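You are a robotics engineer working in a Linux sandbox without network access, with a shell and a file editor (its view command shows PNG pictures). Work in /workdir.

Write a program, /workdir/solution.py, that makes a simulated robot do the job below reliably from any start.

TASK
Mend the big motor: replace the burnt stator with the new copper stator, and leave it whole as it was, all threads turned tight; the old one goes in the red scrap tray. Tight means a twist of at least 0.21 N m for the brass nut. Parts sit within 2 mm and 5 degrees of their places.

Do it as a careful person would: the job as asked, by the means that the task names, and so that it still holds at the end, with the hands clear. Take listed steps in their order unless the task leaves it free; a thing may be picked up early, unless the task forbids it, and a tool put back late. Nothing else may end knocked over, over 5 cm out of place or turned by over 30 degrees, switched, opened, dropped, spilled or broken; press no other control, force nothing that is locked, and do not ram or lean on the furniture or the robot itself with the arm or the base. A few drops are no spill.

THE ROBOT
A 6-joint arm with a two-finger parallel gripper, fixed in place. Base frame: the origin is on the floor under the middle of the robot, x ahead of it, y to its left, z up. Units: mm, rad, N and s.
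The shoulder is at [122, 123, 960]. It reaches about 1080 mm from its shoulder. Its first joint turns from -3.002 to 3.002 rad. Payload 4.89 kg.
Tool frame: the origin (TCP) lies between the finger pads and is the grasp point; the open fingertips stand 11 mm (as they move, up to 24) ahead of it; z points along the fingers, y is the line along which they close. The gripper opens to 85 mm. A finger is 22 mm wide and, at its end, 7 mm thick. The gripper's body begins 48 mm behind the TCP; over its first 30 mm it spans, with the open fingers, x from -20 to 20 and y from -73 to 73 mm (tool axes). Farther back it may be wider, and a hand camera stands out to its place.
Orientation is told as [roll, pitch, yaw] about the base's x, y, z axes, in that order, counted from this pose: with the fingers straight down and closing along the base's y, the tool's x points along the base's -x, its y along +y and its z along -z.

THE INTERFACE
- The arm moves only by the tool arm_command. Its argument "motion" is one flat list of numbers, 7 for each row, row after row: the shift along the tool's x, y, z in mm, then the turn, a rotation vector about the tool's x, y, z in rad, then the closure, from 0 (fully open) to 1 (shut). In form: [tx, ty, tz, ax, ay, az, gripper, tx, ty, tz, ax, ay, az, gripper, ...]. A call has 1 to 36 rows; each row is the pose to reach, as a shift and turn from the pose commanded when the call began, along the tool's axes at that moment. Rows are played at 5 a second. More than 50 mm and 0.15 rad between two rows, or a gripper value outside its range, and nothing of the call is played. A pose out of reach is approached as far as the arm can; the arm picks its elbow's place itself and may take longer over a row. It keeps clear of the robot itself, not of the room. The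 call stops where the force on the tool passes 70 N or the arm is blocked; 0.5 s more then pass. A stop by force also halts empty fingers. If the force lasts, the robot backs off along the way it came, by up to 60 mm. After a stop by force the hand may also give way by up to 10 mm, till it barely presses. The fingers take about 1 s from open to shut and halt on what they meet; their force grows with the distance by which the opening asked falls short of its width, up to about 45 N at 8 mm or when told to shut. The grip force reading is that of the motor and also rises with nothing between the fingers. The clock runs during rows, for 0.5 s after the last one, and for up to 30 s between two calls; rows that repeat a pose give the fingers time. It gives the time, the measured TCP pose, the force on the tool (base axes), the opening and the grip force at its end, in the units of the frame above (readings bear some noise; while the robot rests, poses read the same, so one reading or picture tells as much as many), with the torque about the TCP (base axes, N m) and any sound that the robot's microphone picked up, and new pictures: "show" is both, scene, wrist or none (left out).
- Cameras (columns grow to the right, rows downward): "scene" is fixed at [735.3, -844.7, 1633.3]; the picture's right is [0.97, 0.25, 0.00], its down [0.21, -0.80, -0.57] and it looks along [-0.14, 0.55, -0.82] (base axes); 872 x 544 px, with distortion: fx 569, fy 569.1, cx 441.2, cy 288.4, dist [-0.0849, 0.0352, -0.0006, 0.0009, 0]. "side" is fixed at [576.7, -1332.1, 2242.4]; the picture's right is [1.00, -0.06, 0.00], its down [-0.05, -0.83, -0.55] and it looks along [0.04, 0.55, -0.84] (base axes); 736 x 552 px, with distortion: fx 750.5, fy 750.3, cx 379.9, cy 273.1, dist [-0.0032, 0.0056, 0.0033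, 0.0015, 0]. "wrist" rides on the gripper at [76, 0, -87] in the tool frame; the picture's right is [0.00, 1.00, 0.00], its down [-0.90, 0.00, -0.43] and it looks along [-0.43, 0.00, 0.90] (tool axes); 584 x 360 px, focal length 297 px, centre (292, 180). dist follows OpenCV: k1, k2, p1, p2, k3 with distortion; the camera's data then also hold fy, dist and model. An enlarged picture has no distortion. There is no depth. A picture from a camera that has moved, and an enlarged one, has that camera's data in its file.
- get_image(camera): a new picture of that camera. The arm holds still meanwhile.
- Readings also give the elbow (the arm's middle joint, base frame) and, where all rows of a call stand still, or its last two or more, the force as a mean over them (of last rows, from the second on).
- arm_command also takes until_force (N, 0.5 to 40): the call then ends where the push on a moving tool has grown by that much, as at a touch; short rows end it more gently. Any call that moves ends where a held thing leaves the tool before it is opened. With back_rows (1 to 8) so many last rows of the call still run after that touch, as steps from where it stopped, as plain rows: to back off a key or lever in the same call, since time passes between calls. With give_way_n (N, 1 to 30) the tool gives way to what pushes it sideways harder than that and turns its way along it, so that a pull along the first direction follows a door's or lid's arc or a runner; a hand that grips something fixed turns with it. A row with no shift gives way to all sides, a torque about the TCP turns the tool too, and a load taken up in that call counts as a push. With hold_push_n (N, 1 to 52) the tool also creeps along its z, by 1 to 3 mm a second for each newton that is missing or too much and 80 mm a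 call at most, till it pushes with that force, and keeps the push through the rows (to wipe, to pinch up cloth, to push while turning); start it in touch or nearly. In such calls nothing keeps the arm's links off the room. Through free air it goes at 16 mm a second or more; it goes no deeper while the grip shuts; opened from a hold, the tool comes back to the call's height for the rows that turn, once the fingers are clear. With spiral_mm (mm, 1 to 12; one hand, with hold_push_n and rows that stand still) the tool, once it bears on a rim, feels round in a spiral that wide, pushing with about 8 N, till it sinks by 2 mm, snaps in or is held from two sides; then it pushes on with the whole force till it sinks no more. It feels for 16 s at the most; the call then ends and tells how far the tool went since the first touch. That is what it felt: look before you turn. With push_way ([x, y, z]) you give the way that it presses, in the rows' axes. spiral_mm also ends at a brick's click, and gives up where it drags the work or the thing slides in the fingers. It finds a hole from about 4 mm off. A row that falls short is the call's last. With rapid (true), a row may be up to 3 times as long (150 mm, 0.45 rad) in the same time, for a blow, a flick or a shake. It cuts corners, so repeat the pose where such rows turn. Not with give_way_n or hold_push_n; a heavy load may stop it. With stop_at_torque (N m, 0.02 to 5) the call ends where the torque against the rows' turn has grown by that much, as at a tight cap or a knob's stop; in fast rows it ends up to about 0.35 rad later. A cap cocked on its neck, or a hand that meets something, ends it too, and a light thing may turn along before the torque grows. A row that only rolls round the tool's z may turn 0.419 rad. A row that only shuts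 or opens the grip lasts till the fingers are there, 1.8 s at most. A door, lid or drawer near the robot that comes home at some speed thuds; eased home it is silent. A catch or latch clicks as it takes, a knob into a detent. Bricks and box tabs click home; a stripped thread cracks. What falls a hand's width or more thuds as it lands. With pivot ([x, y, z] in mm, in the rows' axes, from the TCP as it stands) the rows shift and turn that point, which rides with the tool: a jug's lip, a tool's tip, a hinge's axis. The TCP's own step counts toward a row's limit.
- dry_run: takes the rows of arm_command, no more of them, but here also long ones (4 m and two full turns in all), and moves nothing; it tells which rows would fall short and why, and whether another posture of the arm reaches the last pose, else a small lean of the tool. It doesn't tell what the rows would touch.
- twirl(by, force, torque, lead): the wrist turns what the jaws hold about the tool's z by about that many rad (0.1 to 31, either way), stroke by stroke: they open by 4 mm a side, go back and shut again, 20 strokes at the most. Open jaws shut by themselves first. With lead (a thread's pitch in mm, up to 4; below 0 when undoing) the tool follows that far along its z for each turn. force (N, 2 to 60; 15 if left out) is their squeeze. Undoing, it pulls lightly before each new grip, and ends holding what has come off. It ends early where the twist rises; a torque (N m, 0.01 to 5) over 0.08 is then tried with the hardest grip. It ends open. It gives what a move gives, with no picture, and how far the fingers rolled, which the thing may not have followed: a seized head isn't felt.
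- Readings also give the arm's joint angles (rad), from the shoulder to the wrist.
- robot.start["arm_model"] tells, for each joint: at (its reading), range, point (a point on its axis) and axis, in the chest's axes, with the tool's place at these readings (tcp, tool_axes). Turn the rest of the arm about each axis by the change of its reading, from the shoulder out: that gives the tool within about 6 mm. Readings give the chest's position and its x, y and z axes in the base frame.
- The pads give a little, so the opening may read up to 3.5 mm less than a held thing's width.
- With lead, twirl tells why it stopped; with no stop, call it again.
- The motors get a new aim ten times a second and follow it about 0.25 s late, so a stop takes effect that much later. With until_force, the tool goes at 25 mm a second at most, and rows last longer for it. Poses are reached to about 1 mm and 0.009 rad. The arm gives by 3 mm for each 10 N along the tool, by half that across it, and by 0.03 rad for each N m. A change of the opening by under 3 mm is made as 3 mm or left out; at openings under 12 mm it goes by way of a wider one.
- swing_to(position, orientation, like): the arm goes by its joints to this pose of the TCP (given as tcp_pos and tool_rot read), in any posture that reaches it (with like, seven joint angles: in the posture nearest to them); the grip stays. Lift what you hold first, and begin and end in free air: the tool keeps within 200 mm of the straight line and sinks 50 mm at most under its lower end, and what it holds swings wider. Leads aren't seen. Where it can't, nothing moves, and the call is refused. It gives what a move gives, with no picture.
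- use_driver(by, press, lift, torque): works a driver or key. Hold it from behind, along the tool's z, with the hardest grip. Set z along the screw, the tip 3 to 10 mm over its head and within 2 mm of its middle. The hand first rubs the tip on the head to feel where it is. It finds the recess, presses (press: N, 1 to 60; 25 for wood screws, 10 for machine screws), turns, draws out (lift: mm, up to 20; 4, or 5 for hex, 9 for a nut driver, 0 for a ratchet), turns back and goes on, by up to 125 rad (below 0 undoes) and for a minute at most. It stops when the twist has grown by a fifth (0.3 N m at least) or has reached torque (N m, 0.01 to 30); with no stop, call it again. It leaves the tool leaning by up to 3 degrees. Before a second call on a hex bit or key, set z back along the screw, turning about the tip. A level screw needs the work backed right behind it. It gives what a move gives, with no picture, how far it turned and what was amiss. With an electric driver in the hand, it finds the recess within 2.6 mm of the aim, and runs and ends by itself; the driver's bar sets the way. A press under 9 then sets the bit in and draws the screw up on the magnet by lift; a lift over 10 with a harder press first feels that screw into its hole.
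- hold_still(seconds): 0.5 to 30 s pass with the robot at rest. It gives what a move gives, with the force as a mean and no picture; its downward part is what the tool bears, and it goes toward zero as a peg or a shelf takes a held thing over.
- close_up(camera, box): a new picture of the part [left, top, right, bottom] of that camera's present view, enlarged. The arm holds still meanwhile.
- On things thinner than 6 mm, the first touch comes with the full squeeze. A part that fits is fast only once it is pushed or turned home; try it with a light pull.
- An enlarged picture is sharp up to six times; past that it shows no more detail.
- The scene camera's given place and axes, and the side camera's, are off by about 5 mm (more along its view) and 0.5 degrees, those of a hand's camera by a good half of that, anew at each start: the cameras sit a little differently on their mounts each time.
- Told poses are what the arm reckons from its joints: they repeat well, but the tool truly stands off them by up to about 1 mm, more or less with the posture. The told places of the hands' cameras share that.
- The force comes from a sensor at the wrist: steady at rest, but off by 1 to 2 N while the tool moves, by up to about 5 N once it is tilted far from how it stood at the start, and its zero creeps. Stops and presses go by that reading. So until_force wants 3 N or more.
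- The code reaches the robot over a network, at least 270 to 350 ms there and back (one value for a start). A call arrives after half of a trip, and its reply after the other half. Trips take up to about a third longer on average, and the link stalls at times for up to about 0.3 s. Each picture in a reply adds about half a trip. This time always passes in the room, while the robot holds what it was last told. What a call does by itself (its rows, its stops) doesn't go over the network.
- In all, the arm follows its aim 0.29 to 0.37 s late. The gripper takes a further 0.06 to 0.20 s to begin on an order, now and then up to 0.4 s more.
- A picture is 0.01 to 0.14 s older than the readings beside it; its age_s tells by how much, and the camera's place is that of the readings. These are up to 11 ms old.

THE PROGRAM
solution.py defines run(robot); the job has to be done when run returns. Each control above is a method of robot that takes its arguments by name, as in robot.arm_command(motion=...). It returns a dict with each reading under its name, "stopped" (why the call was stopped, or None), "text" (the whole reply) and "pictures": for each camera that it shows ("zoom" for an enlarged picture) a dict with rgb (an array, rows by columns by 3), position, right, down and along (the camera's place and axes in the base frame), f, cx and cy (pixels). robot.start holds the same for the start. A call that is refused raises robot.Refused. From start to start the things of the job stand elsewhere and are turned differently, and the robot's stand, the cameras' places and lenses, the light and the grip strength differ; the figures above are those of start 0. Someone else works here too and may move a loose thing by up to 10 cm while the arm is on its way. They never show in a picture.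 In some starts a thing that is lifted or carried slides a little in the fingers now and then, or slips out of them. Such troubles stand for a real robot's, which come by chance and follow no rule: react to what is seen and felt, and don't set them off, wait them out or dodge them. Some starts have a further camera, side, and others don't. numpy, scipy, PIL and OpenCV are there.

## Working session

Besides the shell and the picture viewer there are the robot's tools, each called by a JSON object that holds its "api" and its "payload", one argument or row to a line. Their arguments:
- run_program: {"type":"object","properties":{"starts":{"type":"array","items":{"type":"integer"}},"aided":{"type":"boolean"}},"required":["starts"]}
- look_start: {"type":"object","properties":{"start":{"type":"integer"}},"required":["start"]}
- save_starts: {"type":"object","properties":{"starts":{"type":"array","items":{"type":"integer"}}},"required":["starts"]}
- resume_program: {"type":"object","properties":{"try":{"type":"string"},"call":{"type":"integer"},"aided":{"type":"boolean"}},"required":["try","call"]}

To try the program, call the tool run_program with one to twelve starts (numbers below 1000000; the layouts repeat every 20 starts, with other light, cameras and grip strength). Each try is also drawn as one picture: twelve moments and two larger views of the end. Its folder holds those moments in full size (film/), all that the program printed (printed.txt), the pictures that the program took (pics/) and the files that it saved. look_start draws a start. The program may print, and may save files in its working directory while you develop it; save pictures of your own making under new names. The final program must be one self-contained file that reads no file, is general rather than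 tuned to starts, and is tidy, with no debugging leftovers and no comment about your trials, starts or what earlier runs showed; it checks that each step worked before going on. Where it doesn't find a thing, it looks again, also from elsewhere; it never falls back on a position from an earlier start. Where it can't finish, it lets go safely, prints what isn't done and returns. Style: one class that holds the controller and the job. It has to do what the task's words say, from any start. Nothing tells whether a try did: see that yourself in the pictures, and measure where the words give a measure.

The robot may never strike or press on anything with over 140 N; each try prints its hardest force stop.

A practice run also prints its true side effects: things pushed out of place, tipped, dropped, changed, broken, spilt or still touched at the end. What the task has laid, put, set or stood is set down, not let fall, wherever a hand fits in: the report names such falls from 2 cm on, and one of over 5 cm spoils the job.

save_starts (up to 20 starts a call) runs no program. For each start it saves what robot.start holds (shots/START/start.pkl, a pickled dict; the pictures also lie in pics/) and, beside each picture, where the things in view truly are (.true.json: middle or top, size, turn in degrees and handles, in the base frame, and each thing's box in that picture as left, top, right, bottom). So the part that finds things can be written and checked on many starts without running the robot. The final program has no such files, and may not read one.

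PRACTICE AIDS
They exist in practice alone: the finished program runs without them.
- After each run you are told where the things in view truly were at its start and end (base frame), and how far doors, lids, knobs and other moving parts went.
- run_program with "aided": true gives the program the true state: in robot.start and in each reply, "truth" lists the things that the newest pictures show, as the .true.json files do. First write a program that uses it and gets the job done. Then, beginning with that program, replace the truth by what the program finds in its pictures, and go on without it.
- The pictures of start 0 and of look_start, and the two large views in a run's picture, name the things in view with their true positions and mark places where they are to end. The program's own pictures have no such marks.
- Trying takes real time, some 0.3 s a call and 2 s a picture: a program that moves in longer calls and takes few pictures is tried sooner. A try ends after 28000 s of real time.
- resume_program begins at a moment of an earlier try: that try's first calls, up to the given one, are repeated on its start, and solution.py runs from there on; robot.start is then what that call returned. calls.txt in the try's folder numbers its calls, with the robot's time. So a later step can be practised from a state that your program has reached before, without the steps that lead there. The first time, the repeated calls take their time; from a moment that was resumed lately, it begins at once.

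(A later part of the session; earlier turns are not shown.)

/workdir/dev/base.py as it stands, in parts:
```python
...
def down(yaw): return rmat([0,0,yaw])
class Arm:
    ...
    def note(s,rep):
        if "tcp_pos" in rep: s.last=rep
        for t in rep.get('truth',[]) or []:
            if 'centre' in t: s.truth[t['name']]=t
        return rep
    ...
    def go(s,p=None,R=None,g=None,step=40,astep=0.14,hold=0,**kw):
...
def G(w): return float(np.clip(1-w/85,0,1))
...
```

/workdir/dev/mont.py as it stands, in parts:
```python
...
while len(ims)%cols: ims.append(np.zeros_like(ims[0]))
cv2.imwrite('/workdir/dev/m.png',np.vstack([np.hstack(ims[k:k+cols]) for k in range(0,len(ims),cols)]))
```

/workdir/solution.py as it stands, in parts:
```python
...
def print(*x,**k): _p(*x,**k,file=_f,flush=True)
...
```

```bash
cd /workdir; head -2 runs/013_start0/log.txt; tail -32 runs/013_start0/log.txt | cut -c1-330; for s in 2 3 4 5 8; do echo == $s; grep -h -e STOP -e sound -e rolled -e 'torque grew' runs/013_start$s/log.txt | cut -c1-330; done; grep -e screw runs/013_start2/log.txt; du -sh runs; df -h . | tail -1
```

```text
{'stopped': None, 'text': 'every row is in reach', 'every row is in reach': '', 'pictures': {}}
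{'stopped': None, 'text': 'would fall short: row 1 (row 1: joint 3 at its end (1 is at the shoulder); short by 397.0 mm and 0.0 rad; no clear posture reaches the last pose from here)', 'would fall short': 'row 1 (row 1: joint 3 at its end (1 is at the shoulder); short by 397.0 mm and 0.0 rad; no clear posture reaches the last pose from here)', 'pictures': {}}
236 hover copper [716.0, -549.0, 751.0] tilt 0 rel [ 0.1 -0.1 56.5] w 61.1 gf 0.1
240 around copper [716.0, -549.0, 751.0] tilt 0 rel [ 0.  -0.3 16.6] w 61.1 gf 0.1
247 lift copper [716.0, -549.0, 863.0] tilt 0 rel [-0.1 -0.  17.5] w 39.7 gf 43.9
250 carried copper [678.0, -438.0, 863.0] tilt 0 rel [ 0.5  0.2 16.6] w 39.7 gf 44.0
253 over copper [678.0, -438.0, 841.0] tilt 0 rel [ 0.4  0.6 16.8] w 39.7 gf 43.5
260 in copper [679.0, -439.0, 790.0] tilt 0 rel [ 0.5 -0.5 16.9] w 39.7 gf 43.5
264 on copper [679.0, -439.0, 790.0] tilt 0 rel [ 0.8 -1.1 74.6] w 57.3 gf 0.1
268 far large  [637.0, -552.0, 756.0] tilt 0 rel [  0.8  -0.3 124. ] w 70.1 gf 0.1
270 hover large  [637.0, -552.0, 756.0] tilt 0 rel [ 0.9 -0.4 60.6] w 70.1 gf 0.0
274 around large  [637.0, -552.0, 756.0] tilt 0 rel [ 0.8 -0.1 14.2] w 70.1 gf 0.0
281 lift large  [637.0, -552.0, 865.0] tilt 0 rel [ 0.7 -0.1 14.5] w 49.9 gf 43.7
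284 carried large  [678.0, -438.0, 865.0] tilt 0 rel [ 0.6  0.3 15.1] w 49.9 gf 44.0
287 over large  [679.0, -438.0, 846.0] tilt 0 rel [ 0.4 -0.2 14.9] w 49.9 gf 43.9
294 in large  [679.0, -438.0, 795.0] tilt 0 rel [ 0.4 -0.1 14.9] w 49.9 gf 43.9
299 on large  [679.0, -438.0, 795.0] tilt 0 rel [ 0.  -0.6 70.1] w 65.9 gf 0.0
302 far brass  [582.0, -493.0, 747.0] tilt 0 rel [ -0.3  -1.1 132.9] w 49.9 gf 0.0
304 hover brass  [582.0, -493.0, 747.0] tilt 0 rel [ 0.4 -0.8 52.7] w 49.9 gf 0.1
308 around brass  [582.0, -493.0, 747.0] tilt 0 rel [ 0.1 -0.9 18.3] w 49.9 gf 0.1
315 lift brass  [581.0, -493.0, 862.0] tilt 0 rel [ 0.7  0.  18.2] w 29.6 gf 44.5
318 carried brass  [679.0, -438.0, 862.0] tilt 0 rel [-0.2 -0.4 17.5] w 29.6 gf 44.8
320 over brass  [678.0, -438.0, 837.0] tilt 0 rel [ 0.5  0.4 17.8] w 29.6 gf 45.0
324 in brass  [679.0, -438.0, 826.0] tilt 0 rel [-0.2 -0.1 17.5] w 29.6 gf 44.4
329 screw F[-0.1, 1.0, -0.8] T0.05 brass  [679.0, -438.0, 825.0] tilt 0 rel [-0.  -0.2 17.9] w 29.6 gf 44.9
345 screw F[0.3, 1.2, -0.6] T0.04 brass  [679.0, -438.0, 824.0] tilt 0 rel [ 0.  -0.1 17.3] w 30.1 gf 44.7
360 screw F[-2.7, 0.9, -0.3] T0.04 brass  [679.0, -438.0, 822.0] tilt 0 rel [ 0.5 -0.1 18.2] w 30.1 gf 44.4
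376 screw F[0.4, 1.0, -0.6] T0.04 brass  [679.0, -438.0, 821.0] tilt 0 rel [ 0.5 -0.4 18.3] w 29.6 gf 45.0
392 screw F[-2.5, 0.6, -0.4] T0.04 brass  [679.0, -438.0, 820.0] tilt 0 rel [ 0.4 -0.2 17.9] w 29.6 gf 44.8
408 screw F[0.3, 1.2, -0.5] T0.04 brass  [679.0, -438.0, 819.0] tilt 0 rel [ 0.  -0.1 17.9] w 29.1 gf 44.9
424 screw F[0.3, 0.7, -0.7] T-0.16 brass  [679.0, -438.0, 818.0] tilt 0 rel [ 0.7  0.  18. ] w 29.1 gf 44.9
stopped in row 19: the torque grew by the amount asked; the commanded pose is no
clock: 444.9 | tcp_pos: [679.5, -438.2, 836.8] | tool_rot: [-0.002, 0.002, -0.387] | contact_force: [-0.2, 0.9, -0.8] | mean force: [-0.02, 1.02, -0.92] | wrist_torque: [-0.12, -0.04, 0.02] | gripper_width: 44.0 | grasp_force: 0.0 | fingers rolled: 0.14 | strokes: 2 | stopped: the twist at the wrist rose to the torque asked for
448 done brass  [679.0, -438.0, 818.0] tilt 0 rel [ 0.1  0.4 46.9] w 40.0 gf 0.0
== 2
stopped in row 14: the torque grew by the amount asked; the commanded pose is no
clock: 485.8 | tcp_pos: [643.3, -544.6, 837.3] | tool_rot: [-0.002, 0.0, -0.459] | contact_force: [0.5, 0.2, 0.1] | mean force: [0.33, 0.25, 0.22] | wrist_torque: [-0.03, 0.07, 0.0] | gripper_width: 44.0 | grasp_force: 0.1 | fingers rolled: 0.803 | strokes: 2 | stopped: the twist at the wrist rose to the torque asked for
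== 3
stopped in row 18: the torque grew by the amount asked; the commanded pose is no
clock: 444.7 | tcp_pos: [643.0, -332.4, 837.2] | tool_rot: [-0.002, 0.0, -0.532] | contact_force: [0.8, 0.4, 0.3] | mean force: [0.82, 0.1, 0.14] | wrist_torque: [-0.06, 0.1, 0.01] | gripper_width: 44.5 | grasp_force: 0.0 | fingers rolled: 0.297 | strokes: 2 | stopped: the twist at the wrist rose to the torque asked for
== 4
stopped in row 18: the torque grew by the amount asked; the commanded pose is no
clock: 454.1 | tcp_pos: [608.3, -366.5, 836.8] | tool_rot: [0.003, -0.002, -0.421] | contact_force: [0.4, -0.2, -0.2] | mean force: [0.13, -0.3, -0.23] | wrist_torque: [0.05, 0.06, -0.02] | gripper_width: 44.5 | grasp_force: 0.0 | fingers rolled: 0.14 | strokes: 2 | stopped: the twist at the wrist rose to the torque asked for
== 5
stopped in row 19: the torque grew by the amount asked; the commanded pose is no
clock: 444.9 | tcp_pos: [678.9, -297.0, 837.3] | tool_rot: [0.002, 0.007, -0.211] | contact_force: [0.4, -0.8, -0.3] | mean force: [0.61, -0.52, 0.08] | wrist_torque: [0.12, 0.05, -0.04] | gripper_width: 45.1 | grasp_force: 0.1 | fingers rolled: 0.541 | strokes: 2 | stopped: the twist at the wrist rose to the torque asked for
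== 8
stopped in row 18: the torque grew by the amount asked; the commanded pose is no
clock: 465.8 | tcp_pos: [643.7, -472.6, 836.6] | tool_rot: [0.004, -0.007, -0.396] | contact_force: [0.1, 0.0, 0.0] | mean force: [0.19, 0.05, 0.07] | wrist_torque: [-0.02, 0.02, -0.02] | gripper_width: 45.2 | grasp_force: 0.1 | fingers rolled: 0.785 | strokes: 2 | stopped: the twist at the wrist rose to the torque asked for
348 screw F[4.2, -1.5, 2.6] T0.01 brass  [642.0, -543.0, 833.0] tilt 0 rel [-0.8 -0.1 19.2] w 29.2 gf 44.7
365 screw F[0.4, 0.3, 0.3] T0.03 brass  [643.0, -544.0, 824.0] tilt 0 rel [-0.3 -0.2 26.1] w 29.2 gf 44.5
381 screw F[1.1, 0.2, -0.1] T0.02 brass  [643.0, -544.0, 823.0] tilt 0 rel [-0.3 -0.3 26. ] w 29.6 gf 44.8
398 screw F[0.4, 0.3, 0.4] T0.03 brass  [643.0, -544.0, 822.0] tilt 0 rel [-0.6 -0.2 25.8] w 29.6 gf 44.6
414 screw F[1.0, -0.6, 0.7] T0.03 brass  [643.0, -544.0, 821.0] tilt 0 rel [-0.6 -0.4 25.8] w 30.0 gf 44.4
430 screw F[0.0, 0.7, 0.1] T0.03 brass  [643.0, -544.0, 820.0] tilt 0 rel [-0.2 -0.4 25.8] w 30.0 gf 44.5
447 screw F[0.8, 0.1, 0.0] T0.03 brass  [643.0, -544.0, 819.0] tilt 0 rel [-0.7 -0.3 25.5] w 30.0 gf 45.0
463 screw F[1.3, 0.2, -0.1] T-0.13 brass  [643.0, -544.0, 818.0] tilt 0 rel [ 0.  -0.9 25.7] w 29.2 gf 45.1
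673M	runs
/dev/vda        252G  2.1G   80G   3% /
```

```bash
cd /workdir; tail -8 runs/013_start0/calls.txt; cat dev/base.py > solution.py; cat >> solution.py <<'E'
def run(robot):
    a=Arm(robot); a.g=G(44)
    def T(*n): a.note(robot.get_image(camera='wrist')); print(' nut',a.truth['brass nut']['yaw'],a.truth['brass nut']['foot_top_z'],'bell',a.truth['large motor bell']['yaw'],a.truth['large motor bell']['foot_top_z'])
    def S(tag): 
        l=a.last; print(tag,'yaw %.3f'%l['tool_rot'][2],'Tz',l['wrist_torque'][2],'w',l['gripper_width'],[x for x in l['text'].split('\n') if 'sound' in x or 'crack' in x] or '',(l['stopped'] or '')[:80],end=' ')
    y=a.last['tool_rot'][2]; a.go(g=1,hold=4); S('grip'); T()
    for d in [0.02]*14:
        y-=d; a.go(R=down(y)); S('cw'); T()
    for d in [0.02]*14:
        y+=d; a.go(R=down(y)); S('ccw'); T()
E
```

```text
238 426.5 s arm_command
239 429.7 s arm_command
240 430.9 s arm_command
241 444.9 s twirl
242 447.6 s arm_command
243 447.9 s get_image
244 448.4 s close_up
245 450.1 s arm_command
```

{"api": "resume_program", "payload": {
  "try": "013_start0",
  "call": 241,
  "aided": true
}}

```text
start 0: the program ran to its end; ended at 495 s after 58 calls; force stops 0; side effects: repair nut is still touched; picture: runs/014_start0/film.png
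truly, at the start (base frame, mm): copper stator middle [716.0, -549.0, 751.0], turned -61.0 degrees; large motor bell middle [679.0, -438.0, 795.0], turned -45.0 degrees; brass nut middle [679.0, -438.0, 818.0], turned -45.0 degrees; burnt stator middle [679.0, -438.0, 790.0], turned -45.0 degrees; red scrap tray top [566.0, -311.0, 744.0], turned -45.0 degrees; door lever middle [609.0, 130.0, 1021.0], turned to -0.0 degrees (shut 0.0, open 40.0); door middle [404.0, 334.0, 999.0], turned to 0.0 degrees (shut 0.0, open 100.0); red scrap tray middle [566.0, -311.0, 752.0], turned -45.0 degrees
truly, at the end (base frame, mm): copper stator middle [679.0, -439.0, 790.0], turned -61.0 degrees; large motor bell middle [679.0, -438.0, 795.0], turned -49.0 degrees; brass nut middle [679.0, -438.0, 818.0], turned -39.0 degrees; burnt stator middle [567.0, -311.0, 755.0], turned -45.0 degrees; red scrap tray top [566.0, -311.0, 744.0], turned -45.0 degrees; red scrap tray middle [566.0, -311.0, 752.0], turned -45.0 degrees; leaflet middle [850.0, -291.0, 873.0], turned -45.0 degrees; red banana plug middle [886.0, -681.0, 746.0], turned -45.0 degrees; red test lead middle [852.0, -760.0, 743.0]; red banana plug middle [930.0, -725.0, 746.0], turned -45.0 degrees; black banana plug middle [967.0, -762.0, 746.0], turned -45.0 degrees
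truly, parts that move: door lever turns from 0 (shut) to 40 (open) degrees: -0 at the start, -0 to -0 on the way, -0 at the end; door turns from 0 (shut) to 100 (open) degrees: 0 at the start, 0 to 0 on the way, 0 at the end
grip yaw -0.388 Tz 0.02 w 28.8    nut -38.0 [810.0, 825.0] bell -45.0 [779.0, 811.0]
cw yaw -0.398 Tz 0.23 w 28.8    nut -38.0 [810.0, 825.0] bell -46.0 [779.0, 811.0]
cw yaw -0.415 Tz 0.27 w 28.8    nut -39.0 [810.0, 825.0] bell -47.0 [779.0, 811.0]
cw yaw -0.434 Tz 0.31 w 28.8    nut -40.0 [810.0, 825.0] bell -47.0 [779.0, 811.0]
cw yaw -0.456 Tz 0.27 w 28.8    nut -41.0 [810.0, 825.0] bell -48.0 [779.0, 811.0]
cw yaw -0.473 Tz 0.25 w 28.8    nut -42.0 [810.0, 825.0] bell -49.0 [779.0, 811.0]
cw yaw -0.497 Tz 0.25 w 28.8    nut -43.0 [810.0, 825.0] bell -50.0 [779.0, 811.0]
cw yaw -0.515 Tz 0.31 w 28.8    nut -44.0 [810.0, 825.0] bell -51.0 [779.0, 811.0]
cw yaw -0.534 Tz 0.32 w 28.8    nut -45.0 [810.0, 825.0] bell -52.0 [779.0, 811.0]
cw yaw -0.553 Tz 0.28 w 29.1    nut -46.0 [810.0, 825.0] bell -53.0 [779.0, 811.0]
cw yaw -0.574 Tz 0.28 w 29.1    nut -47.0 [810.0, 825.0] bell -54.0 [779.0, 810.0]
cw yaw -0.599 Tz 0.31 w 29.1    nut -49.0 [810.0, 825.0] bell -55.0 [779.0, 810.0]
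cw yaw -0.618 Tz 0.23 w 29.1    nut -50.0 [810.0, 825.0] bell -56.0 [779.0, 810.0]
cw yaw -0.635 Tz 0.33 w 29.1    nut -51.0 [810.0, 825.0] bell -57.0 [779.0, 810.0]
cw yaw -0.656 Tz 0.37 w 29.1    nut -52.0 [810.0, 825.0] bell -57.0 [779.0, 810.0]
ccw yaw -0.649 Tz -0.1 w 29.1    nut -51.0 [810.0, 825.0] bell -57.0 [779.0, 810.0]
ccw yaw -0.632 Tz -0.15 w 29.1    nut -50.0 [810.0, 825.0] bell -56.0 [779.0, 810.0]
ccw yaw -0.616 Tz -0.2 w 28.8    nut -50.0 [810.0, 825.0] bell -56.0 [779.0, 810.0]
ccw yaw -0.592 Tz -0.19 w 28.8    nut -49.0 [810.0, 825.0] bell -55.0 [779.0, 810.0]
ccw yaw -0.578 Tz -0.3 w 28.8    nut -48.0 [810.0, 825.0] bell -55.0 [779.0, 810.0]
ccw yaw -0.552 Tz -0.27 w 28.8    nut -47.0 [810.0, 825.0] bell -54.0 [779.0, 810.0]
ccw yaw -0.536 Tz -0.23 w 28.8    nut -46.0 [810.0, 825.0] bell -53.0 [779.0, 810.0]
ccw yaw -0.515 Tz -0.28 w 29.1    nut -45.0 [810.0, 825.0] bell -53.0 [779.0, 811.0]
ccw yaw -0.494 Tz -0.33 w 29.1    nut -44.0 [810.0, 825.0] bell -52.0 [779.0, 811.0]
ccw yaw -0.476 Tz -0.26 w 29.1    nut -44.0 [810.0, 825.0] bell -52.0 [779.0, 811.0]
ccw yaw -0.455 Tz -0.28 w 29.1    nut -43.0 [810.0, 825.0] bell -51.0 [779.0, 811.0]
ccw yaw -0.437 Tz -0.28 w 29.1    nut -41.0 [810.0, 825.0] bell -50.0 [779.0, 811.0]
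ccw yaw -0.412 Tz -0.25 w 29.1    nut -40.0 [810.0, 825.0] bell -49.0 [779.0, 811.0]
ccw yaw -0.396 Tz -0.2 w 29.1    nut -39.0 [810.0, 825.0] bell -49.0 [779.0, 811.0]
```

```bash
cd /workdir; cp dev/truth1.py solution.py; cat > dev/anom.py <<'E'
import sys,glob,re,numpy as np
for d in sorted(glob.glob('/workdir/runs/'+sys.argv[1]+'*')):
    print('==',d[-12:]); prev={}; prel=None
    for l in open(d+'/log.txt'):
        m=re.match(r'(\d+) (\w+) (\w+) +\[(.*?)\] tilt (\d+) rel \[(.*?)\] w ([\d.]+) gf ([\d.]+)',l)
        if not m:
            if 'STOP' in l or 'LOST' in l or 'sound' in l or "'name'" in l: print('   ',l.strip()[:230])
            continue
        t,tag,n,p,tilt,rel,w,gf=m.groups(); p=np.array(eval(p)); rel=np.array(rel.split(),float)
        f=False
        if tag in('far','hover','around') and n in prev and np.linalg.norm(prev[n]-p)>2.5: f=True
        if tag in('lift','carried','low','over','in') and prel is not None and np.linalg.norm(prel-rel)>2.2: f=True
        if int(tilt)>2: f=True
        if f: print('   ',l.strip(),'was',prev.get(n),prel)
        prev[n]=p; prel=rel
        if tag=='put' or tag=='on': prel=None
E
python3 dev/anom.py 013
```

```text
== s/013_start0
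== s/013_start2
    248 hover copper [665.0, -446.0, 751.0] tilt 0 rel [-12.4  47.4  55.2] w 61.2 gf 0.0 was [ 690. -488.  751.] [  0.   -0.7 128.5]
    333 lift brass  [539.0, -601.0, 862.0] tilt 0 rel [-0.8  0.3 18.5] w 29.2 gf 45.2 was [ 540. -603.  747.] [-0.5 -1.8 19.4]
== s/013_start3
    160 carried brass  [544.0, -388.0, 857.0] tilt 0 rel [ 0.1  0.1 23.1] w 28.8 gf 38.1 was [ 644. -332.  861.] [ 1.5 -0.3 18.8]
== s/013_start4
== s/013_start5
== s/013_start8
```

{"api": "run_program", "payload": {
  "starts": [9,10,11,12,14,15,16,17,18],
  "aided": true
}}

```text
start 9: the program ran to its end; ended at 457 s after 245 calls; force stops 0; side effects: none; picture: runs/015_start9/film.png
truly, at the start (base frame, mm): copper stator middle [672.0, -552.0, 751.0], turned 124.0 degrees; large motor bell middle [608.0, -438.0, 795.0], turned -45.0 degrees; brass nut middle [608.0, -438.0, 818.0], turned -45.0 degrees; burnt stator middle [608.0, -438.0, 790.0], turned -45.0 degrees; red scrap tray top [495.0, -311.0, 744.0], turned -45.0 degrees; red scrap tray middle [495.0, -311.0, 752.0], turned -45.0 degrees; leaflet middle [804.0, -324.0, 873.0], turned -46.0 degrees
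truly, at the end (base frame, mm): copper stator middle [608.0, -438.0, 790.0], turned 120.0 degrees; large motor bell middle [608.0, -438.0, 795.0], turned -47.0 degrees; brass nut middle [608.0, -438.0, 818.0], turned -33.0 degrees; burnt stator middle [496.0, -311.0, 755.0], turned -45.0 degrees; red scrap tray top [495.0, -311.0, 744.0], turned -45.0 degrees; leaflet middle [804.0, -324.0, 873.0], turned -46.0 degrees; red scrap tray middle [495.0, -311.0, 752.0], turned -45.0 degrees; red banana plug middle [815.0, -681.0, 746.0], turned -45.0 degrees; red test lead middle [781.0, -760.0, 743.0]; red banana plug middle [859.0, -725.0, 746.0], turned -45.0 degrees

start 10: the program ran to its end; ended at 473 s after 251 calls; force stops 0; side effects: none; picture: runs/015_start10/film.png
truly, at the start (base frame, mm): copper stator middle [736.0, -475.0, 751.0], turned 109.0 degrees; large motor bell middle [643.0, -403.0, 795.0], turned -45.0 degrees; brass nut middle [643.0, -403.0, 818.0], turned -45.0 degrees; burnt stator middle [643.0, -403.0, 790.0], turned -45.0 degrees; red scrap tray top [530.0, -276.0, 744.0], turned -45.0 degrees; red scrap tray middle [530.0, -276.0, 752.0], turned -45.0 degrees
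truly, at the end (base frame, mm): copper stator middle [643.0, -403.0, 790.0], turned 109.0 degrees; large motor bell middle [643.0, -403.0, 795.0], turned -46.0 degrees; brass nut middle [643.0, -403.0, 818.0], turned 62.0 degrees; burnt stator middle [531.0, -277.0, 755.0], turned -45.0 degrees; red scrap tray top [530.0, -276.0, 744.0], turned -45.0 degrees; leaflet middle [803.0, -262.0, 873.0], turned -44.0 degrees; red scrap tray middle [530.0, -276.0, 752.0], turned -45.0 degrees; red banana plug middle [851.0, -646.0, 746.0], turned -45.0 degrees; red test lead middle [816.0, -724.0, 743.0]; red banana plug middle [894.0, -689.0, 746.0], turned -45.0 degrees

start 11: the program ran to its end; ended at 443 s after 245 calls; force stops 0; side effects: none; picture: runs/015_start11/film.png
truly, at the start (base frame, mm): copper stator middle [663.0, -557.0, 751.0], turned 136.0 degrees; large motor bell middle [643.0, -403.0, 795.0], turned -45.0 degrees; brass nut middle [643.0, -403.0, 818.0], turned -45.0 degrees; burnt stator middle [643.0, -403.0, 790.0], turned -45.0 degrees; red scrap tray top [530.0, -276.0, 744.0], turned -45.0 degrees; door lever middle [573.0, 165.0, 1021.0], turned to -0.0 degrees (shut 0.0, open 40.0); door middle [369.0, 369.0, 999.0], turned to 0.0 degrees (shut 0.0, open 100.0)
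truly, at the end (base frame, mm): copper stator middle [644.0, -403.0, 790.0], turned 136.0 degrees; large motor bell middle [643.0, -403.0, 795.0], turned -44.0 degrees; brass nut middle [643.0, -403.0, 818.0], turned -37.0 degrees; burnt stator middle [531.0, -277.0, 755.0], turned -45.0 degrees; red scrap tray top [530.0, -276.0, 744.0], turned -45.0 degrees; leaflet middle [793.0, -255.0, 873.0], turned -47.0 degrees; red scrap tray middle [530.0, -276.0, 752.0], turned -45.0 degrees; red banana plug middle [851.0, -646.0, 746.0], turned -45.0 degrees; red test lead middle [816.0, -724.0, 743.0]; red banana plug middle [894.0, -689.0, 746.0], turned -45.0 degrees
truly, parts that move: door lever turns from 0 (shut) to 40 (open) degrees: -0 at the start, -0 to -0 on the way, -0 at the end; door turns from 0 (shut) to 100 (open) degrees: 0 at the start, 0 to 0 on the way, 0 at the end

start 12: the program ran to its end; ended at 478 s after 245 calls; force stops 0; side effects: none; picture: runs/015_start12/film.png
truly, at the start (base frame, mm): copper stator middle [502.0, -552.0, 751.0], turned -100.0 degrees; large motor bell middle [573.0, -403.0, 795.0], turned -45.0 degrees; brass nut middle [573.0, -403.0, 818.0], turned -45.0 degrees; burnt stator middle [573.0, -403.0, 790.0], turned -45.0 degrees; red scrap tray top [460.0, -276.0, 744.0], turned -45.0 degrees; red scrap tray middle [460.0, -276.0, 752.0], turned -45.0 degrees; leaflet middle [764.0, -303.0, 873.0], turned -44.0 degrees
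truly, at the end (base frame, mm): copper stator middle [573.0, -403.0, 790.0], turned -99.0 degrees; large motor bell middle [573.0, -403.0, 795.0], turned -45.0 degrees; brass nut middle [573.0, -403.0, 818.0], turned -36.0 degrees; burnt stator middle [460.0, -277.0, 755.0], turned -45.0 degrees; red scrap tray top [460.0, -276.0, 744.0], turned -45.0 degrees; leaflet middle [764.0, -303.0, 873.0], turned -44.0 degrees; red scrap tray middle [460.0, -276.0, 752.0], turned -45.0 degrees; red banana plug middle [780.0, -646.0, 746.0], turned -45.0 degrees; red test lead middle [745.0, -724.0, 743.0]; red banana plug middle [824.0, -689.0, 746.0], turned -45.0 degrees

start 14: the program ran to its end; ended at 438 s after 245 calls; force stops 0; side effects: none; picture: runs/015_start14/film.png
truly, at the start (base frame, mm): copper stator middle [626.0, -590.0, 751.0], turned 29.0 degrees; large motor bell middle [679.0, -438.0, 795.0], turned -45.0 degrees; brass nut middle [679.0, -438.0, 818.0], turned -45.0 degrees; burnt stator middle [679.0, -438.0, 790.0], turned -45.0 degrees; red scrap tray top [566.0, -311.0, 744.0], turned -45.0 degrees
truly, at the end (base frame, mm): copper stator middle [679.0, -438.0, 790.0], turned 31.0 degrees; large motor bell middle [679.0, -438.0, 795.0], turned -41.0 degrees; brass nut middle [679.0, -438.0, 818.0], turned -39.0 degrees; burnt stator middle [567.0, -311.0, 755.0], turned -45.0 degrees; red scrap tray top [566.0, -311.0, 744.0], turned -45.0 degrees; leaflet middle [830.0, -291.0, 873.0], turned -49.0 degrees; red scrap tray middle [566.0, -311.0, 752.0], turned -45.0 degrees; red banana plug middle [886.0, -681.0, 746.0], turned -45.0 degrees; red test lead middle [852.0, -760.0, 743.0]; red banana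 plug middle [930.0, -725.0, 746.0], turned -45.0 degrees

start 15: the program ran to its end; ended at 452 s after 245 calls; force stops 0; side effects: none; picture: runs/015_start15/film.png
truly, at the start (base frame, mm): copper stator middle [728.0, -460.0, 751.0], turned 57.0 degrees; large motor bell middle [643.0, -332.0, 795.0], turned -45.0 degrees; brass nut middle [643.0, -332.0, 818.0], turned -45.0 degrees; burnt stator middle [643.0, -332.0, 790.0], turned -45.0 degrees; red scrap tray top [530.0, -205.0, 744.0], turned -45.0 degrees
truly, at the end (base frame, mm): copper stator middle [644.0, -332.0, 790.0], turned 58.0 degrees; large motor bell middle [643.0, -332.0, 795.0], turned -45.0 degrees; brass nut middle [643.0, -332.0, 818.0], turned -48.0 degrees; burnt stator middle [531.0, -205.0, 755.0], turned -45.0 degrees; red scrap tray top [530.0, -205.0, 744.0], turned -45.0 degrees; leaflet middle [819.0, -216.0, 873.0], turned -51.0 degrees; red scrap tray middle [530.0, -205.0, 752.0], turned -45.0 degrees; red banana plug middle [851.0, -575.0, 746.0], turned -45.0 degrees; red test lead middle [816.0, -654.0, 743.0]; red banana plug middle [894.0, -619.0, 746.0], turned -45.0 degrees

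start 16: the program ran to its end; ended at 463 s after 245 calls; force stops 0; side effects: none; picture: runs/015_start16/film.png
truly, at the start (base frame, mm): copper stator middle [664.0, -464.0, 751.0], turned 115.0 degrees; large motor bell middle [643.0, -332.0, 795.0], turned -45.0 degrees; brass nut middle [643.0, -332.0, 818.0], turned -45.0 degrees; red scrap tray top [530.0, -205.0, 744.0], turned -45.0 degrees; door lever middle [573.0, 236.0, 1021.0], turned to -0.0 degrees (shut 0.0, open 40.0); door middle [369.0, 440.0, 999.0], turned to 0.0 degrees (shut 0.0, open 100.0)
truly, at the end (base frame, mm): copper stator middle [643.0, -332.0, 790.0], turned 118.0 degrees; large motor bell middle [643.0, -332.0, 795.0], turned -47.0 degrees; brass nut middle [643.0, -332.0, 818.0], turned -49.0 degrees; burnt stator middle [530.0, -205.0, 755.0], turned -45.0 degrees; red scrap tray top [530.0, -205.0, 744.0], turned -45.0 degrees; leaflet middle [811.0, -226.0, 873.0], turned -42.0 degrees; red scrap tray middle [530.0, -205.0, 752.0], turned -45.0 degrees; red banana plug middle [851.0, -575.0, 746.0], turned -45.0 degrees; red test lead middle [816.0, -654.0, 743.0]; red banana plug middle [894.0, -619.0, 746.0], turned -45.0 degrees
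truly, parts that move: door lever turns from 0 (shut) to 40 (open) degrees: -0 at the start, -0 to -0 on the way, -0 at the end; door turns from 0 (shut) to 100 (open) degrees: 0 at the start, 0 to 0 on the way, 0 at the end

start 17: the program ran to its end; ended at 443 s after 245 calls; force stops 0; side effects: none; picture: runs/015_start17/film.png
truly, at the start (base frame, mm): copper stator middle [481.0, -541.0, 751.0], turned 141.0 degrees; large motor bell middle [573.0, -403.0, 795.0], turned -45.0 degrees; brass nut middle [573.0, -403.0, 818.0], turned -45.0 degrees; burnt stator middle [573.0, -403.0, 790.0], turned -45.0 degrees; red scrap tray top [460.0, -276.0, 744.0], turned -45.0 degrees; door lever middle [503.0, 165.0, 1021.0], turned to -0.0 degrees (shut 0.0, open 40.0); leaflet middle [717.0, -255.0, 873.0], turned -47.0 degrees; red scrap tray middle [460.0, -276.0, 752.0], turned -45.0 degrees
truly, at the end (base frame, mm): copper stator middle [573.0, -403.0, 790.0], turned 142.0 degrees; large motor bell middle [573.0, -403.0, 795.0], turned -47.0 degrees; brass nut middle [573.0, -403.0, 818.0], turned -38.0 degrees; burnt stator middle [460.0, -276.0, 755.0], turned -45.0 degrees; red scrap tray top [460.0, -276.0, 744.0], turned -45.0 degrees; leaflet middle [717.0, -255.0, 873.0], turned -47.0 degrees; red scrap tray middle [460.0, -276.0, 752.0], turned -45.0 degrees; red banana plug middle [780.0, -646.0, 746.0], turned -45.0 degrees; red test lead middle [745.0, -724.0, 743.0]; red banana plug middle [824.0, -689.0, 746.0], turned -45.0 degrees
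truly, parts that move: door lever turns from 0 (shut) to 40 (open) degrees: -0 at the start, -0 to -0 on the way, -0 at the end

start 18: the program ran to its end; ended at 456 s after 245 calls; force stops 0; side effects: none; picture: runs/015_start18/film.png
truly, at the start (base frame, mm): copper stator middle [669.0, -544.0, 751.0], turned -122.0 degrees; large motor bell middle [679.0, -438.0, 795.0], turned -45.0 degrees; brass nut middle [679.0, -438.0, 818.0], turned -45.0 degrees; burnt stator middle [679.0, -438.0, 790.0], turned -45.0 degrees; red scrap tray top [566.0, -311.0, 744.0], turned -45.0 degrees; door lever middle [609.0, 130.0, 1021.0], turned to -0.0 degrees (shut 0.0, open 40.0); red scrap tray middle [566.0, -311.0, 752.0], turned -45.0 degrees
truly, at the end (base frame, mm): copper stator middle [679.0, -438.0, 790.0], turned -121.0 degrees; large motor bell middle [679.0, -438.0, 795.0], turned -46.0 degrees; brass nut middle [679.0, -438.0, 818.0], turned -41.0 degrees; burnt stator middle [566.0, -311.0, 755.0], turned -45.0 degrees; red scrap tray top [566.0, -311.0, 744.0], turned -45.0 degrees; leaflet middle [848.0, -312.0, 873.0], turned -40.0 degrees; red scrap tray middle [566.0, -311.0, 752.0], turned -45.0 degrees; red banana plug middle [886.0, -681.0, 746.0], turned -45.0 degrees; red test lead middle [852.0, -760.0, 743.0]; red banana plug middle [930.0, -725.0, 746.0], turned -45.0 degrees
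truly, parts that move: door lever turns from 0 (shut) to 40 (open) degrees: -0 at the start, -0 to -0 on the way, -0 at the end
```

```bash
cd /workdir; python3 dev/anom.py 015
```

```text
== /015_start10
== /015_start11
== /015_start12
== /015_start14
== /015_start15
== /015_start16
== /015_start17
== /015_start18
== s/015_start9
```

```bash
cd /workdir; ls runs/015_start9/*.pkl | xargs -n1 basename | tr '\n' ' '; cat > dev/dm.py <<'E'
import cv2,numpy as np,glob,sys,pickle,os
# dm.py which cols W pattern...
which=sys.argv[1]; cols=int(sys.argv[2]); W=int(sys.argv[3]); H=W*360//584; ims=[]
for n in sys.argv[4:]:
    for f in sorted(glob.glob('/workdir/runs/'+n)):
        d=pickle.load(open(f,'rb')); p=d[which] or d['full']
        im=cv2.resize(p['rgb'][:,:,::-1],(W,H),interpolation=cv2.INTER_AREA)
        cv2.putText(im,f.split('runs/')[1][4:-4].replace('start','').replace('/d_',' '),(4,12),0,0.4,(0,255,255),1); ims.append(im)
while len(ims)%cols: ims.append(np.zeros_like(ims[0]))
cv2.imwrite('/workdir/dev/m.png',np.vstack([np.hstack(ims[k:k+cols]) for k in range(0,len(ims),cols)]))
E
python3 dev/dm.py zoom 6 300 '013_start[34]/d_0[2-7]*' '015_start9/d_0[2-7]*' '015_start12/d_0[2-7]*' '015_start1[15]/d_*_hover.pkl' '015_start1[1]/d_*_on.pkl' '015_start1[267]/d_*_over.pkl' '013_start[38]/d_*_over.pkl'
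```

```text
d_00_over0.pkl d_01_over1.pkl d_02_cal.pkl d_03_cal.pkl d_04_cal.pkl d_05_cal.pkl d_06_cal.pkl d_07_cal.pkl d_08_lift.pkl d_09_carried.pkl d_10_low.pkl d_11_put.pkl d_12_far.pkl d_13_hover.pkl d_14_around.pkl d_15_lift.pkl d_16_carried.pkl d_17_low.pkl d_18_put.pkl d_19_far.pkl d_20_hover.pkl d_21_around.pkl d_22_lift.pkl d_23_carried.pkl d_24_low.pkl d_25_put.pkl d_26_far.pkl d_27_hover.pkl d_28_around.pkl d_29_lift.pkl d_30_carried.pkl d_31_over.pkl d_32_in.pkl d_33_on.pkl d_34_far.pkl d_35_hover.pkl d_36_around.pkl d_37_lift.pkl d_38_carried.pkl d_39_over.pkl d_40_in.pkl d_41_on.pkl d_42_far.pkl d_43_hover.pkl d_44_around.pkl d_45_lift.pkl d_46_carried.pkl d_47_over.pkl d_48_in.pkl d_49_done.pkl 
```

View /workdir/dev/m.png

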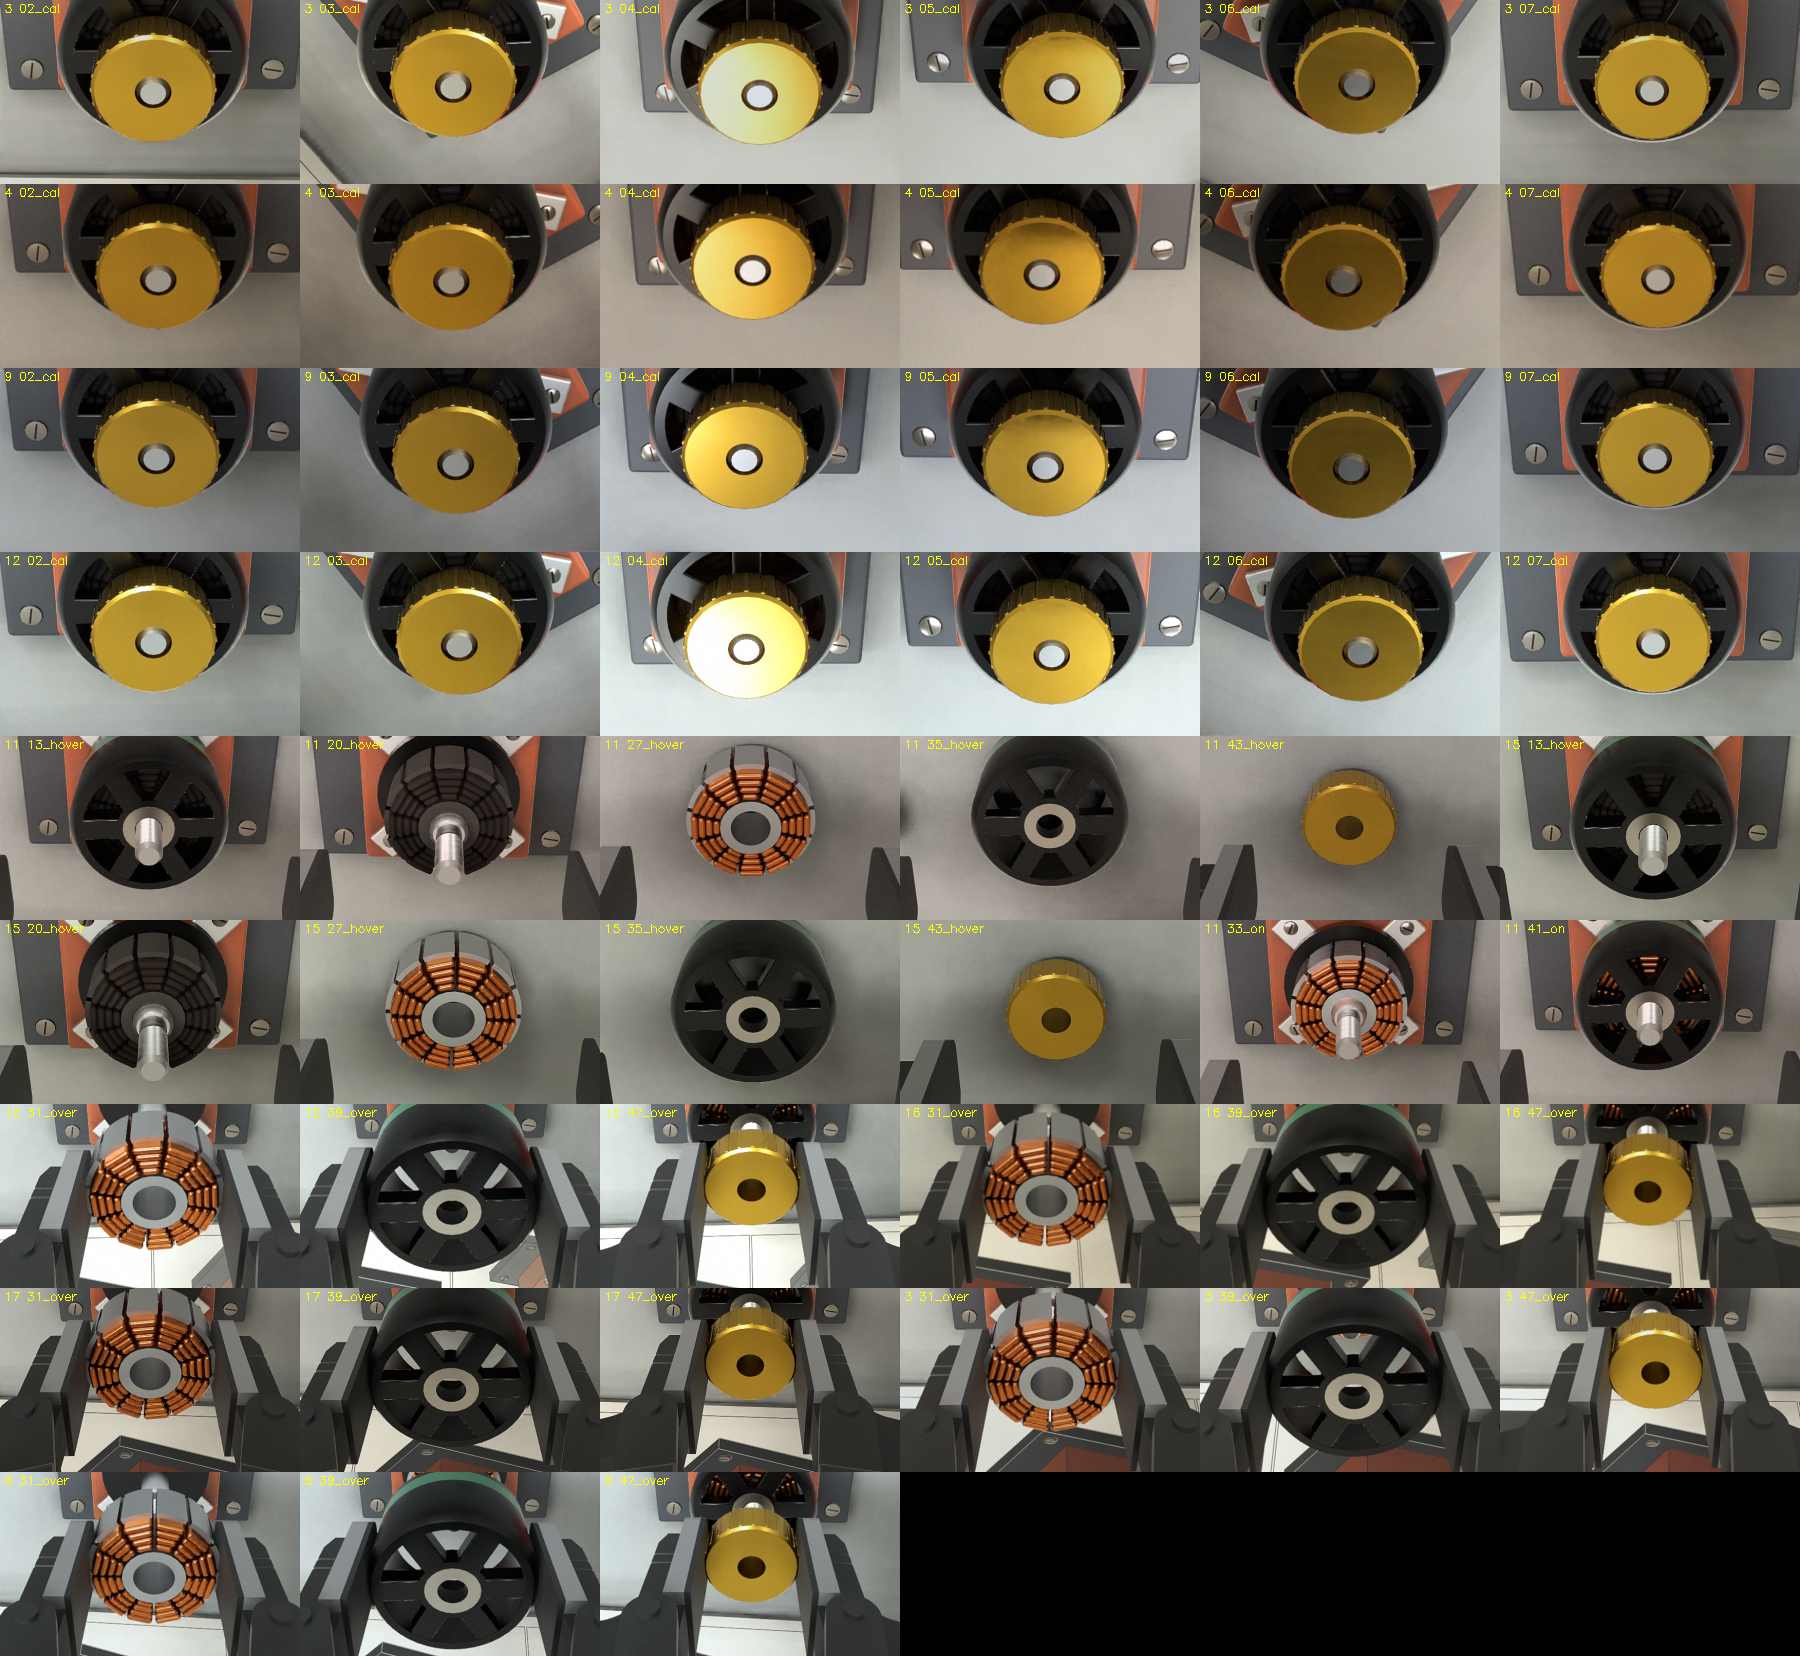

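```bash
cd /workdir; cat > dev/vis.py <<'E'
import numpy as np, cv2
from scipy.optimize import least_squares
from scipy.signal import fftconvolve
from scipy.spatial.transform import Rotation
UP=np.array([0.,0.,1.])
def unit(v): return np.asarray(v,float)/np.linalg.norm(v)
def turn(v): return Rotation.from_rotvec(v).as_matrix()
def across(axis):
    a=unit(np.cross(axis,[0,1,0] if abs(axis[1])<0.9 else [1,0,0])); return a,np.cross(axis,a)
class View:
    def __init__(s,pic,mount=np.zeros(6)):
        s.pic=pic; s.rgb=pic['rgb']
        told=np.array([pic['right'],pic['down'],pic['along']],float).T
        s.origin=np.asarray(pic['position'],float)+told@mount[:3]
        s.axes=told@turn(mount[3:])
        s.f=np.array([pic['f'],pic.get('fy',pic['f'])]); s.c=np.array([pic['cx'],pic['cy']])+OFF
        s.dist=pic.get('dist')
    def project(s,P):
        q=(np.asarray(P,float)-s.origin)@s.axes
        xy=q[...,:2]/np.maximum(q[...,2:],1.0)
        if s.dist is not None:
            r2=np.minimum((xy**2).sum(-1,keepdims=True),1.5)
            xy=xy*(1+s.dist[0]*r2+s.dist[1]*r2**2)
        return xy*s.f+s.c
    def hit(s,px,point,normal=UP):
        xy=(np.asarray(px,float)-s.c)/s.f
        d=np.concatenate([xy,np.ones_like(xy[...,:1])],-1)@s.axes.T
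        return s.origin+d*(((point-s.origin)@normal)/(d@normal))[...,None]
    def sample(s,P,img=None):
        px=s.project(P).astype(np.float32)
        return cv2.remap(s.rgb if img is None else img,px[...,0],px[...,1],cv2.INTER_LINEAR,borderMode=cv2.BORDER_REPLICATE)
OFF=-0.5
def plane(centre,axis,half,step):
    a,b=across(axis); t=np.arange(-half,half+step/2,step)
    return centre+t[None,:,None]*a+t[:,None,None]*b
def seek_rings(view,radii,centre,axis,reach,step=0.25):
    pad=max(radii)+1.5
    grid=plane(centre,axis,reach+pad,step)
    img=cv2.GaussianBlur(np.sqrt(view.sample(grid).astype(np.float32)),(0,0),1.0)
    g=cv2.Sobel(img,-1,1,0)+1j*cv2.Sobel(img,-1,0,1)
    e=(g*g).sum(-1); e=e/(np.abs(e)+6.0)
    n=int(pad/step); t=np.arange(-n,n+1)*step; z=t[None]+1j*t[:,None]
    k=0
    for r in radii:
        band=np.exp(-0.5*((np.abs(z)-r)/0.25)**2); k=k+band/band.sum()
    k=k*np.exp(-2j*np.angle(z))/len(radii)
    sc=fftconvolve(e,k,mode='valid').real
    i,j=np.unravel_index(sc.argmax(),sc.shape)
    return grid[i+n,j+n],sc.max()
def fit_rings(view,rings,centre,axis,free,windows=(0.9,0.5,0.35,0.35),dbg=None):
    """free: 2 (in its plane), 3 (also height), 5 (also lean)"""
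    img=cv2.GaussianBlur(view.rgb.astype(np.float32),(0,0),0.8)
    ang=np.linspace(0,2*np.pi,90,endpoint=False)
    for w in windows:
        a,b=across(axis); out=np.cos(ang)[:,None]*a+np.sin(ang)[:,None]*b
        v=view.origin-centre; facing=out@unit(v-axis*(v@axis))
        t=np.linspace(-w,w,21); px=[];rad=[];hs=[];tot=0;ids=[]
        for q,(r,h,lo,hi) in enumerate(rings):
            o=out[(facing>=lo)&(facing<=hi)]; tot+=len(o)
            line=centre+axis*h+o[:,None]*(r+t)[None,:,None]
            e=np.linalg.norm(np.gradient(view.sample(line,img),t,axis=1),axis=2)
            k=e.argmax(1); ok=(k>0)&(k<len(t)-1)&(e.max(1)>25)
            e=e[ok];k=k[ok];i=np.arange(len(k))
            l,m,u=e[i,k-1],e[i,k],e[i,k+1]
            tt=t[k]+(t[1]-t[0])*0.5*(l-u)/np.minimum(l-2*m+u,-1e-6)
            px.append(view.project(centre+axis*h+o[ok]*(r+tt)[:,None])); rad+=[r]*len(k); hs+=[h]*len(k); ids+=[q]*len(k)
        px=np.concatenate(px);rad=np.array(rad);hs=np.array(hs)
        if len(px)<20: return centre,axis,0.0
        def pose(x):
            x=np.r_[x,np.zeros(5-len(x))]
            return centre+x[0]*a+x[1]*b+x[2]*axis,unit(axis+0.05*(x[3]*a+x[4]*b))
        def res(x):
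            c,n=pose(x); mid=c+hs[:,None]*n
            return np.linalg.norm(view.hit(px,mid,n)-mid,axis=1)-rad
        f=least_squares(res,np.zeros(free),loss='cauchy',f_scale=w/5)
        centre,axis=pose(f.x)
    if dbg is not None: dbg.update(px=px,res=f.fun,ids=np.array(ids))
    return centre,axis,(np.abs(f.fun)<0.12).sum()/tot
E
cat > dev/t1.py <<'E'
import sys,glob,pickle; sys.path.insert(0,'/workdir/dev')
from vis import *
np.set_printoptions(precision=2,suppress=True,linewidth=150)
mounts={}
for d in sorted(glob.glob('/workdir/runs/01[235]_*')):
    obs=[]
    for f in sorted(glob.glob(d+'/d_*_cal.pkl')):
        D=pickle.load(open(f,'rb')); v=View(D['zoom']); m=np.r_[D['truth']['brass nut']['centre'][:2],825.5]
        c,sc=seek_rings(v,(4.35,14.1),m,UP,10)
        c,ax,q=fit_rings(v,[(4.35,0,-1,1)],c,UP,2)
        obs.append((D['zoom'],v.project(c),sc,q))
    def res(x):
        r=[(View(p,x[:6]*[1,1,1,.01,.01,.01]).hit(px,np.array([0,0,825.5]))[:2]-x[6:])/0.15 for p,px,_,_ in obs]
        return np.r_[np.concatenate(r),x[:3]/3,x[3:6]/0.5]
    f=least_squares(res,np.r_[np.zeros(6),m[:2]])
    print(d[-7:],'sc',np.array([o[2] for o in obs]),'q',np.array([o[3] for o in obs]),'mount',f.x[:6],'xy',f.x[6:]-m[:2],'res %.2f'%np.abs(f.fun[:12]*0.15).max())
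    mounts[d]=(f.x[:6]*[1,1,1,.01,.01,.01],f.x[6:])
pickle.dump(mounts,open('/workdir/dev/mounts.pkl','wb'))
E
python3 dev/t1.py
```

```text
_start1 sc [0.8  0.79 0.91 0.8  0.8  0.82] q [0.97 0.98 0.99 0.91 0.78 1.  ] mount [-0.09  1.61  4.47 -0.42 -0.07 -0.03] xy [ 0.01 -1.37] res 0.13
_start0 sc [0.79 0.78 0.92 0.83 0.8  0.81] q [1.   1.   1.   1.   0.94 1.  ] mount [ 1.74  0.92  0.23 -0.08 -0.18 -0.12] xy [-1.54 -0.54] res 0.11
_start2 sc [0.8  0.81 0.93 0.83 0.83 0.82] q [0.97 0.97 1.   0.98 0.81 0.99] mount [-0.72 -0.22  3.35 -0.23  0.17  0.1 ] xy [ 1.49 -0.19] res 0.36
_start3 sc [0.82 0.82 0.91 0.85 0.83 0.83] q [0.96 0.99 1.   0.98 0.94 1.  ] mount [-1.47  0.67  1.41 -0.12  0.01  0.04] xy [ 1.27 -0.61] res 0.21
_start4 sc [0.8  0.8  0.94 0.86 0.81 0.8 ] q [1.   0.97 1.   1.   0.92 1.  ] mount [ 0.37  0.06  0.8  -0.07 -0.07 -0.03] xy [-0.84  1.74] res 0.19
_start5 sc [0.82 0.79 0.89 0.83 0.82 0.84] q [1.   1.   1.   1.   0.96 1.  ] mount [ 1.97 -1.45  4.43 -0.27 -0.15 -0.12] xy [ 0.48 -0.12] res 0.18
_start8 sc [0.81 0.81 0.93 0.86 0.83 0.82] q [1.   0.99 1.   0.99 0.94 1.  ] mount [-0.46 -0.76 -0.73  0.09  0.2   0.11] xy [1.16 2.35] res 0.24
start10 sc [0.81 0.79 0.91 0.85 0.83 0.83] q [1.   1.   1.   1.   0.96 0.99] mount [-0.95 -2.55 -1.08  0.21 -0.37 -0.16] xy [-0.42  0.93] res 0.15
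start11 sc [0.8  0.8  0.85 0.83 0.78 0.83] q [0.48 0.48 0.43 0.46 0.5  0.48] mount [-0.78  0.61 -0.45  0.04  0.    0.02] xy [ 1.6  -0.45] res 0.19
start12 sc [0.81 0.8  0.91 0.79 0.83 0.81] q [0.97 0.86 1.   0.88 0.68 0.94] mount [-0.62 -1.02  2.29 -0.12  0.08  0.05] xy [-1.27 -1.19] res 0.11
start14 sc [0.73 0.7  0.85 0.7  0.73 0.75] q [0.48 0.46 0.48 0.47 0.49 0.56] mount [ 2.73 -3.67  2.26  0.09  0.17  0.01] xy [-1.5  -1.08] res 0.31
start15 sc [0.74 0.67 0.82 0.75 0.72 0.79] q [0.48 0.42 0.42 0.46 0.44 0.52] mount [-0.33 -1.69  3.07 -0.13  0.28  0.13] xy [-0.31  0.9 ] res 0.22
start16 sc [0.8  0.8  0.89 0.83 0.8  0.81] q [0.63 0.67 0.5  0.56 0.72 0.67] mount [-0.02 -0.7  -1.64  0.19 -0.05 -0.02] xy [ 0.67 -1.13] res 0.24
start17 sc [0.81 0.81 0.88 0.84 0.8  0.83] q [0.64 0.53 0.53 0.52 0.54 0.71] mount [ 1.13  1.6  -1.1   0.03 -0.14 -0.11] xy [-1.45  0.03] res 0.31
start18 sc [0.79 0.77 0.89 0.84 0.77 0.8 ] q [0.71 0.92 0.49 0.71 0.86 0.78] mount [-3.28  5.02 -0.89 -0.15  0.25  0.21] xy [-0.17 -0.47] res 0.18
_start9 sc [0.8  0.69 0.9  0.8  0.79 0.82] q [0.68 0.54 0.8  0.53 0.59 0.94] mount [ 0.02 -0.59  2.5  -0.17  0.13  0.06] xy [-1.74 -0.  ] res 0.18
```

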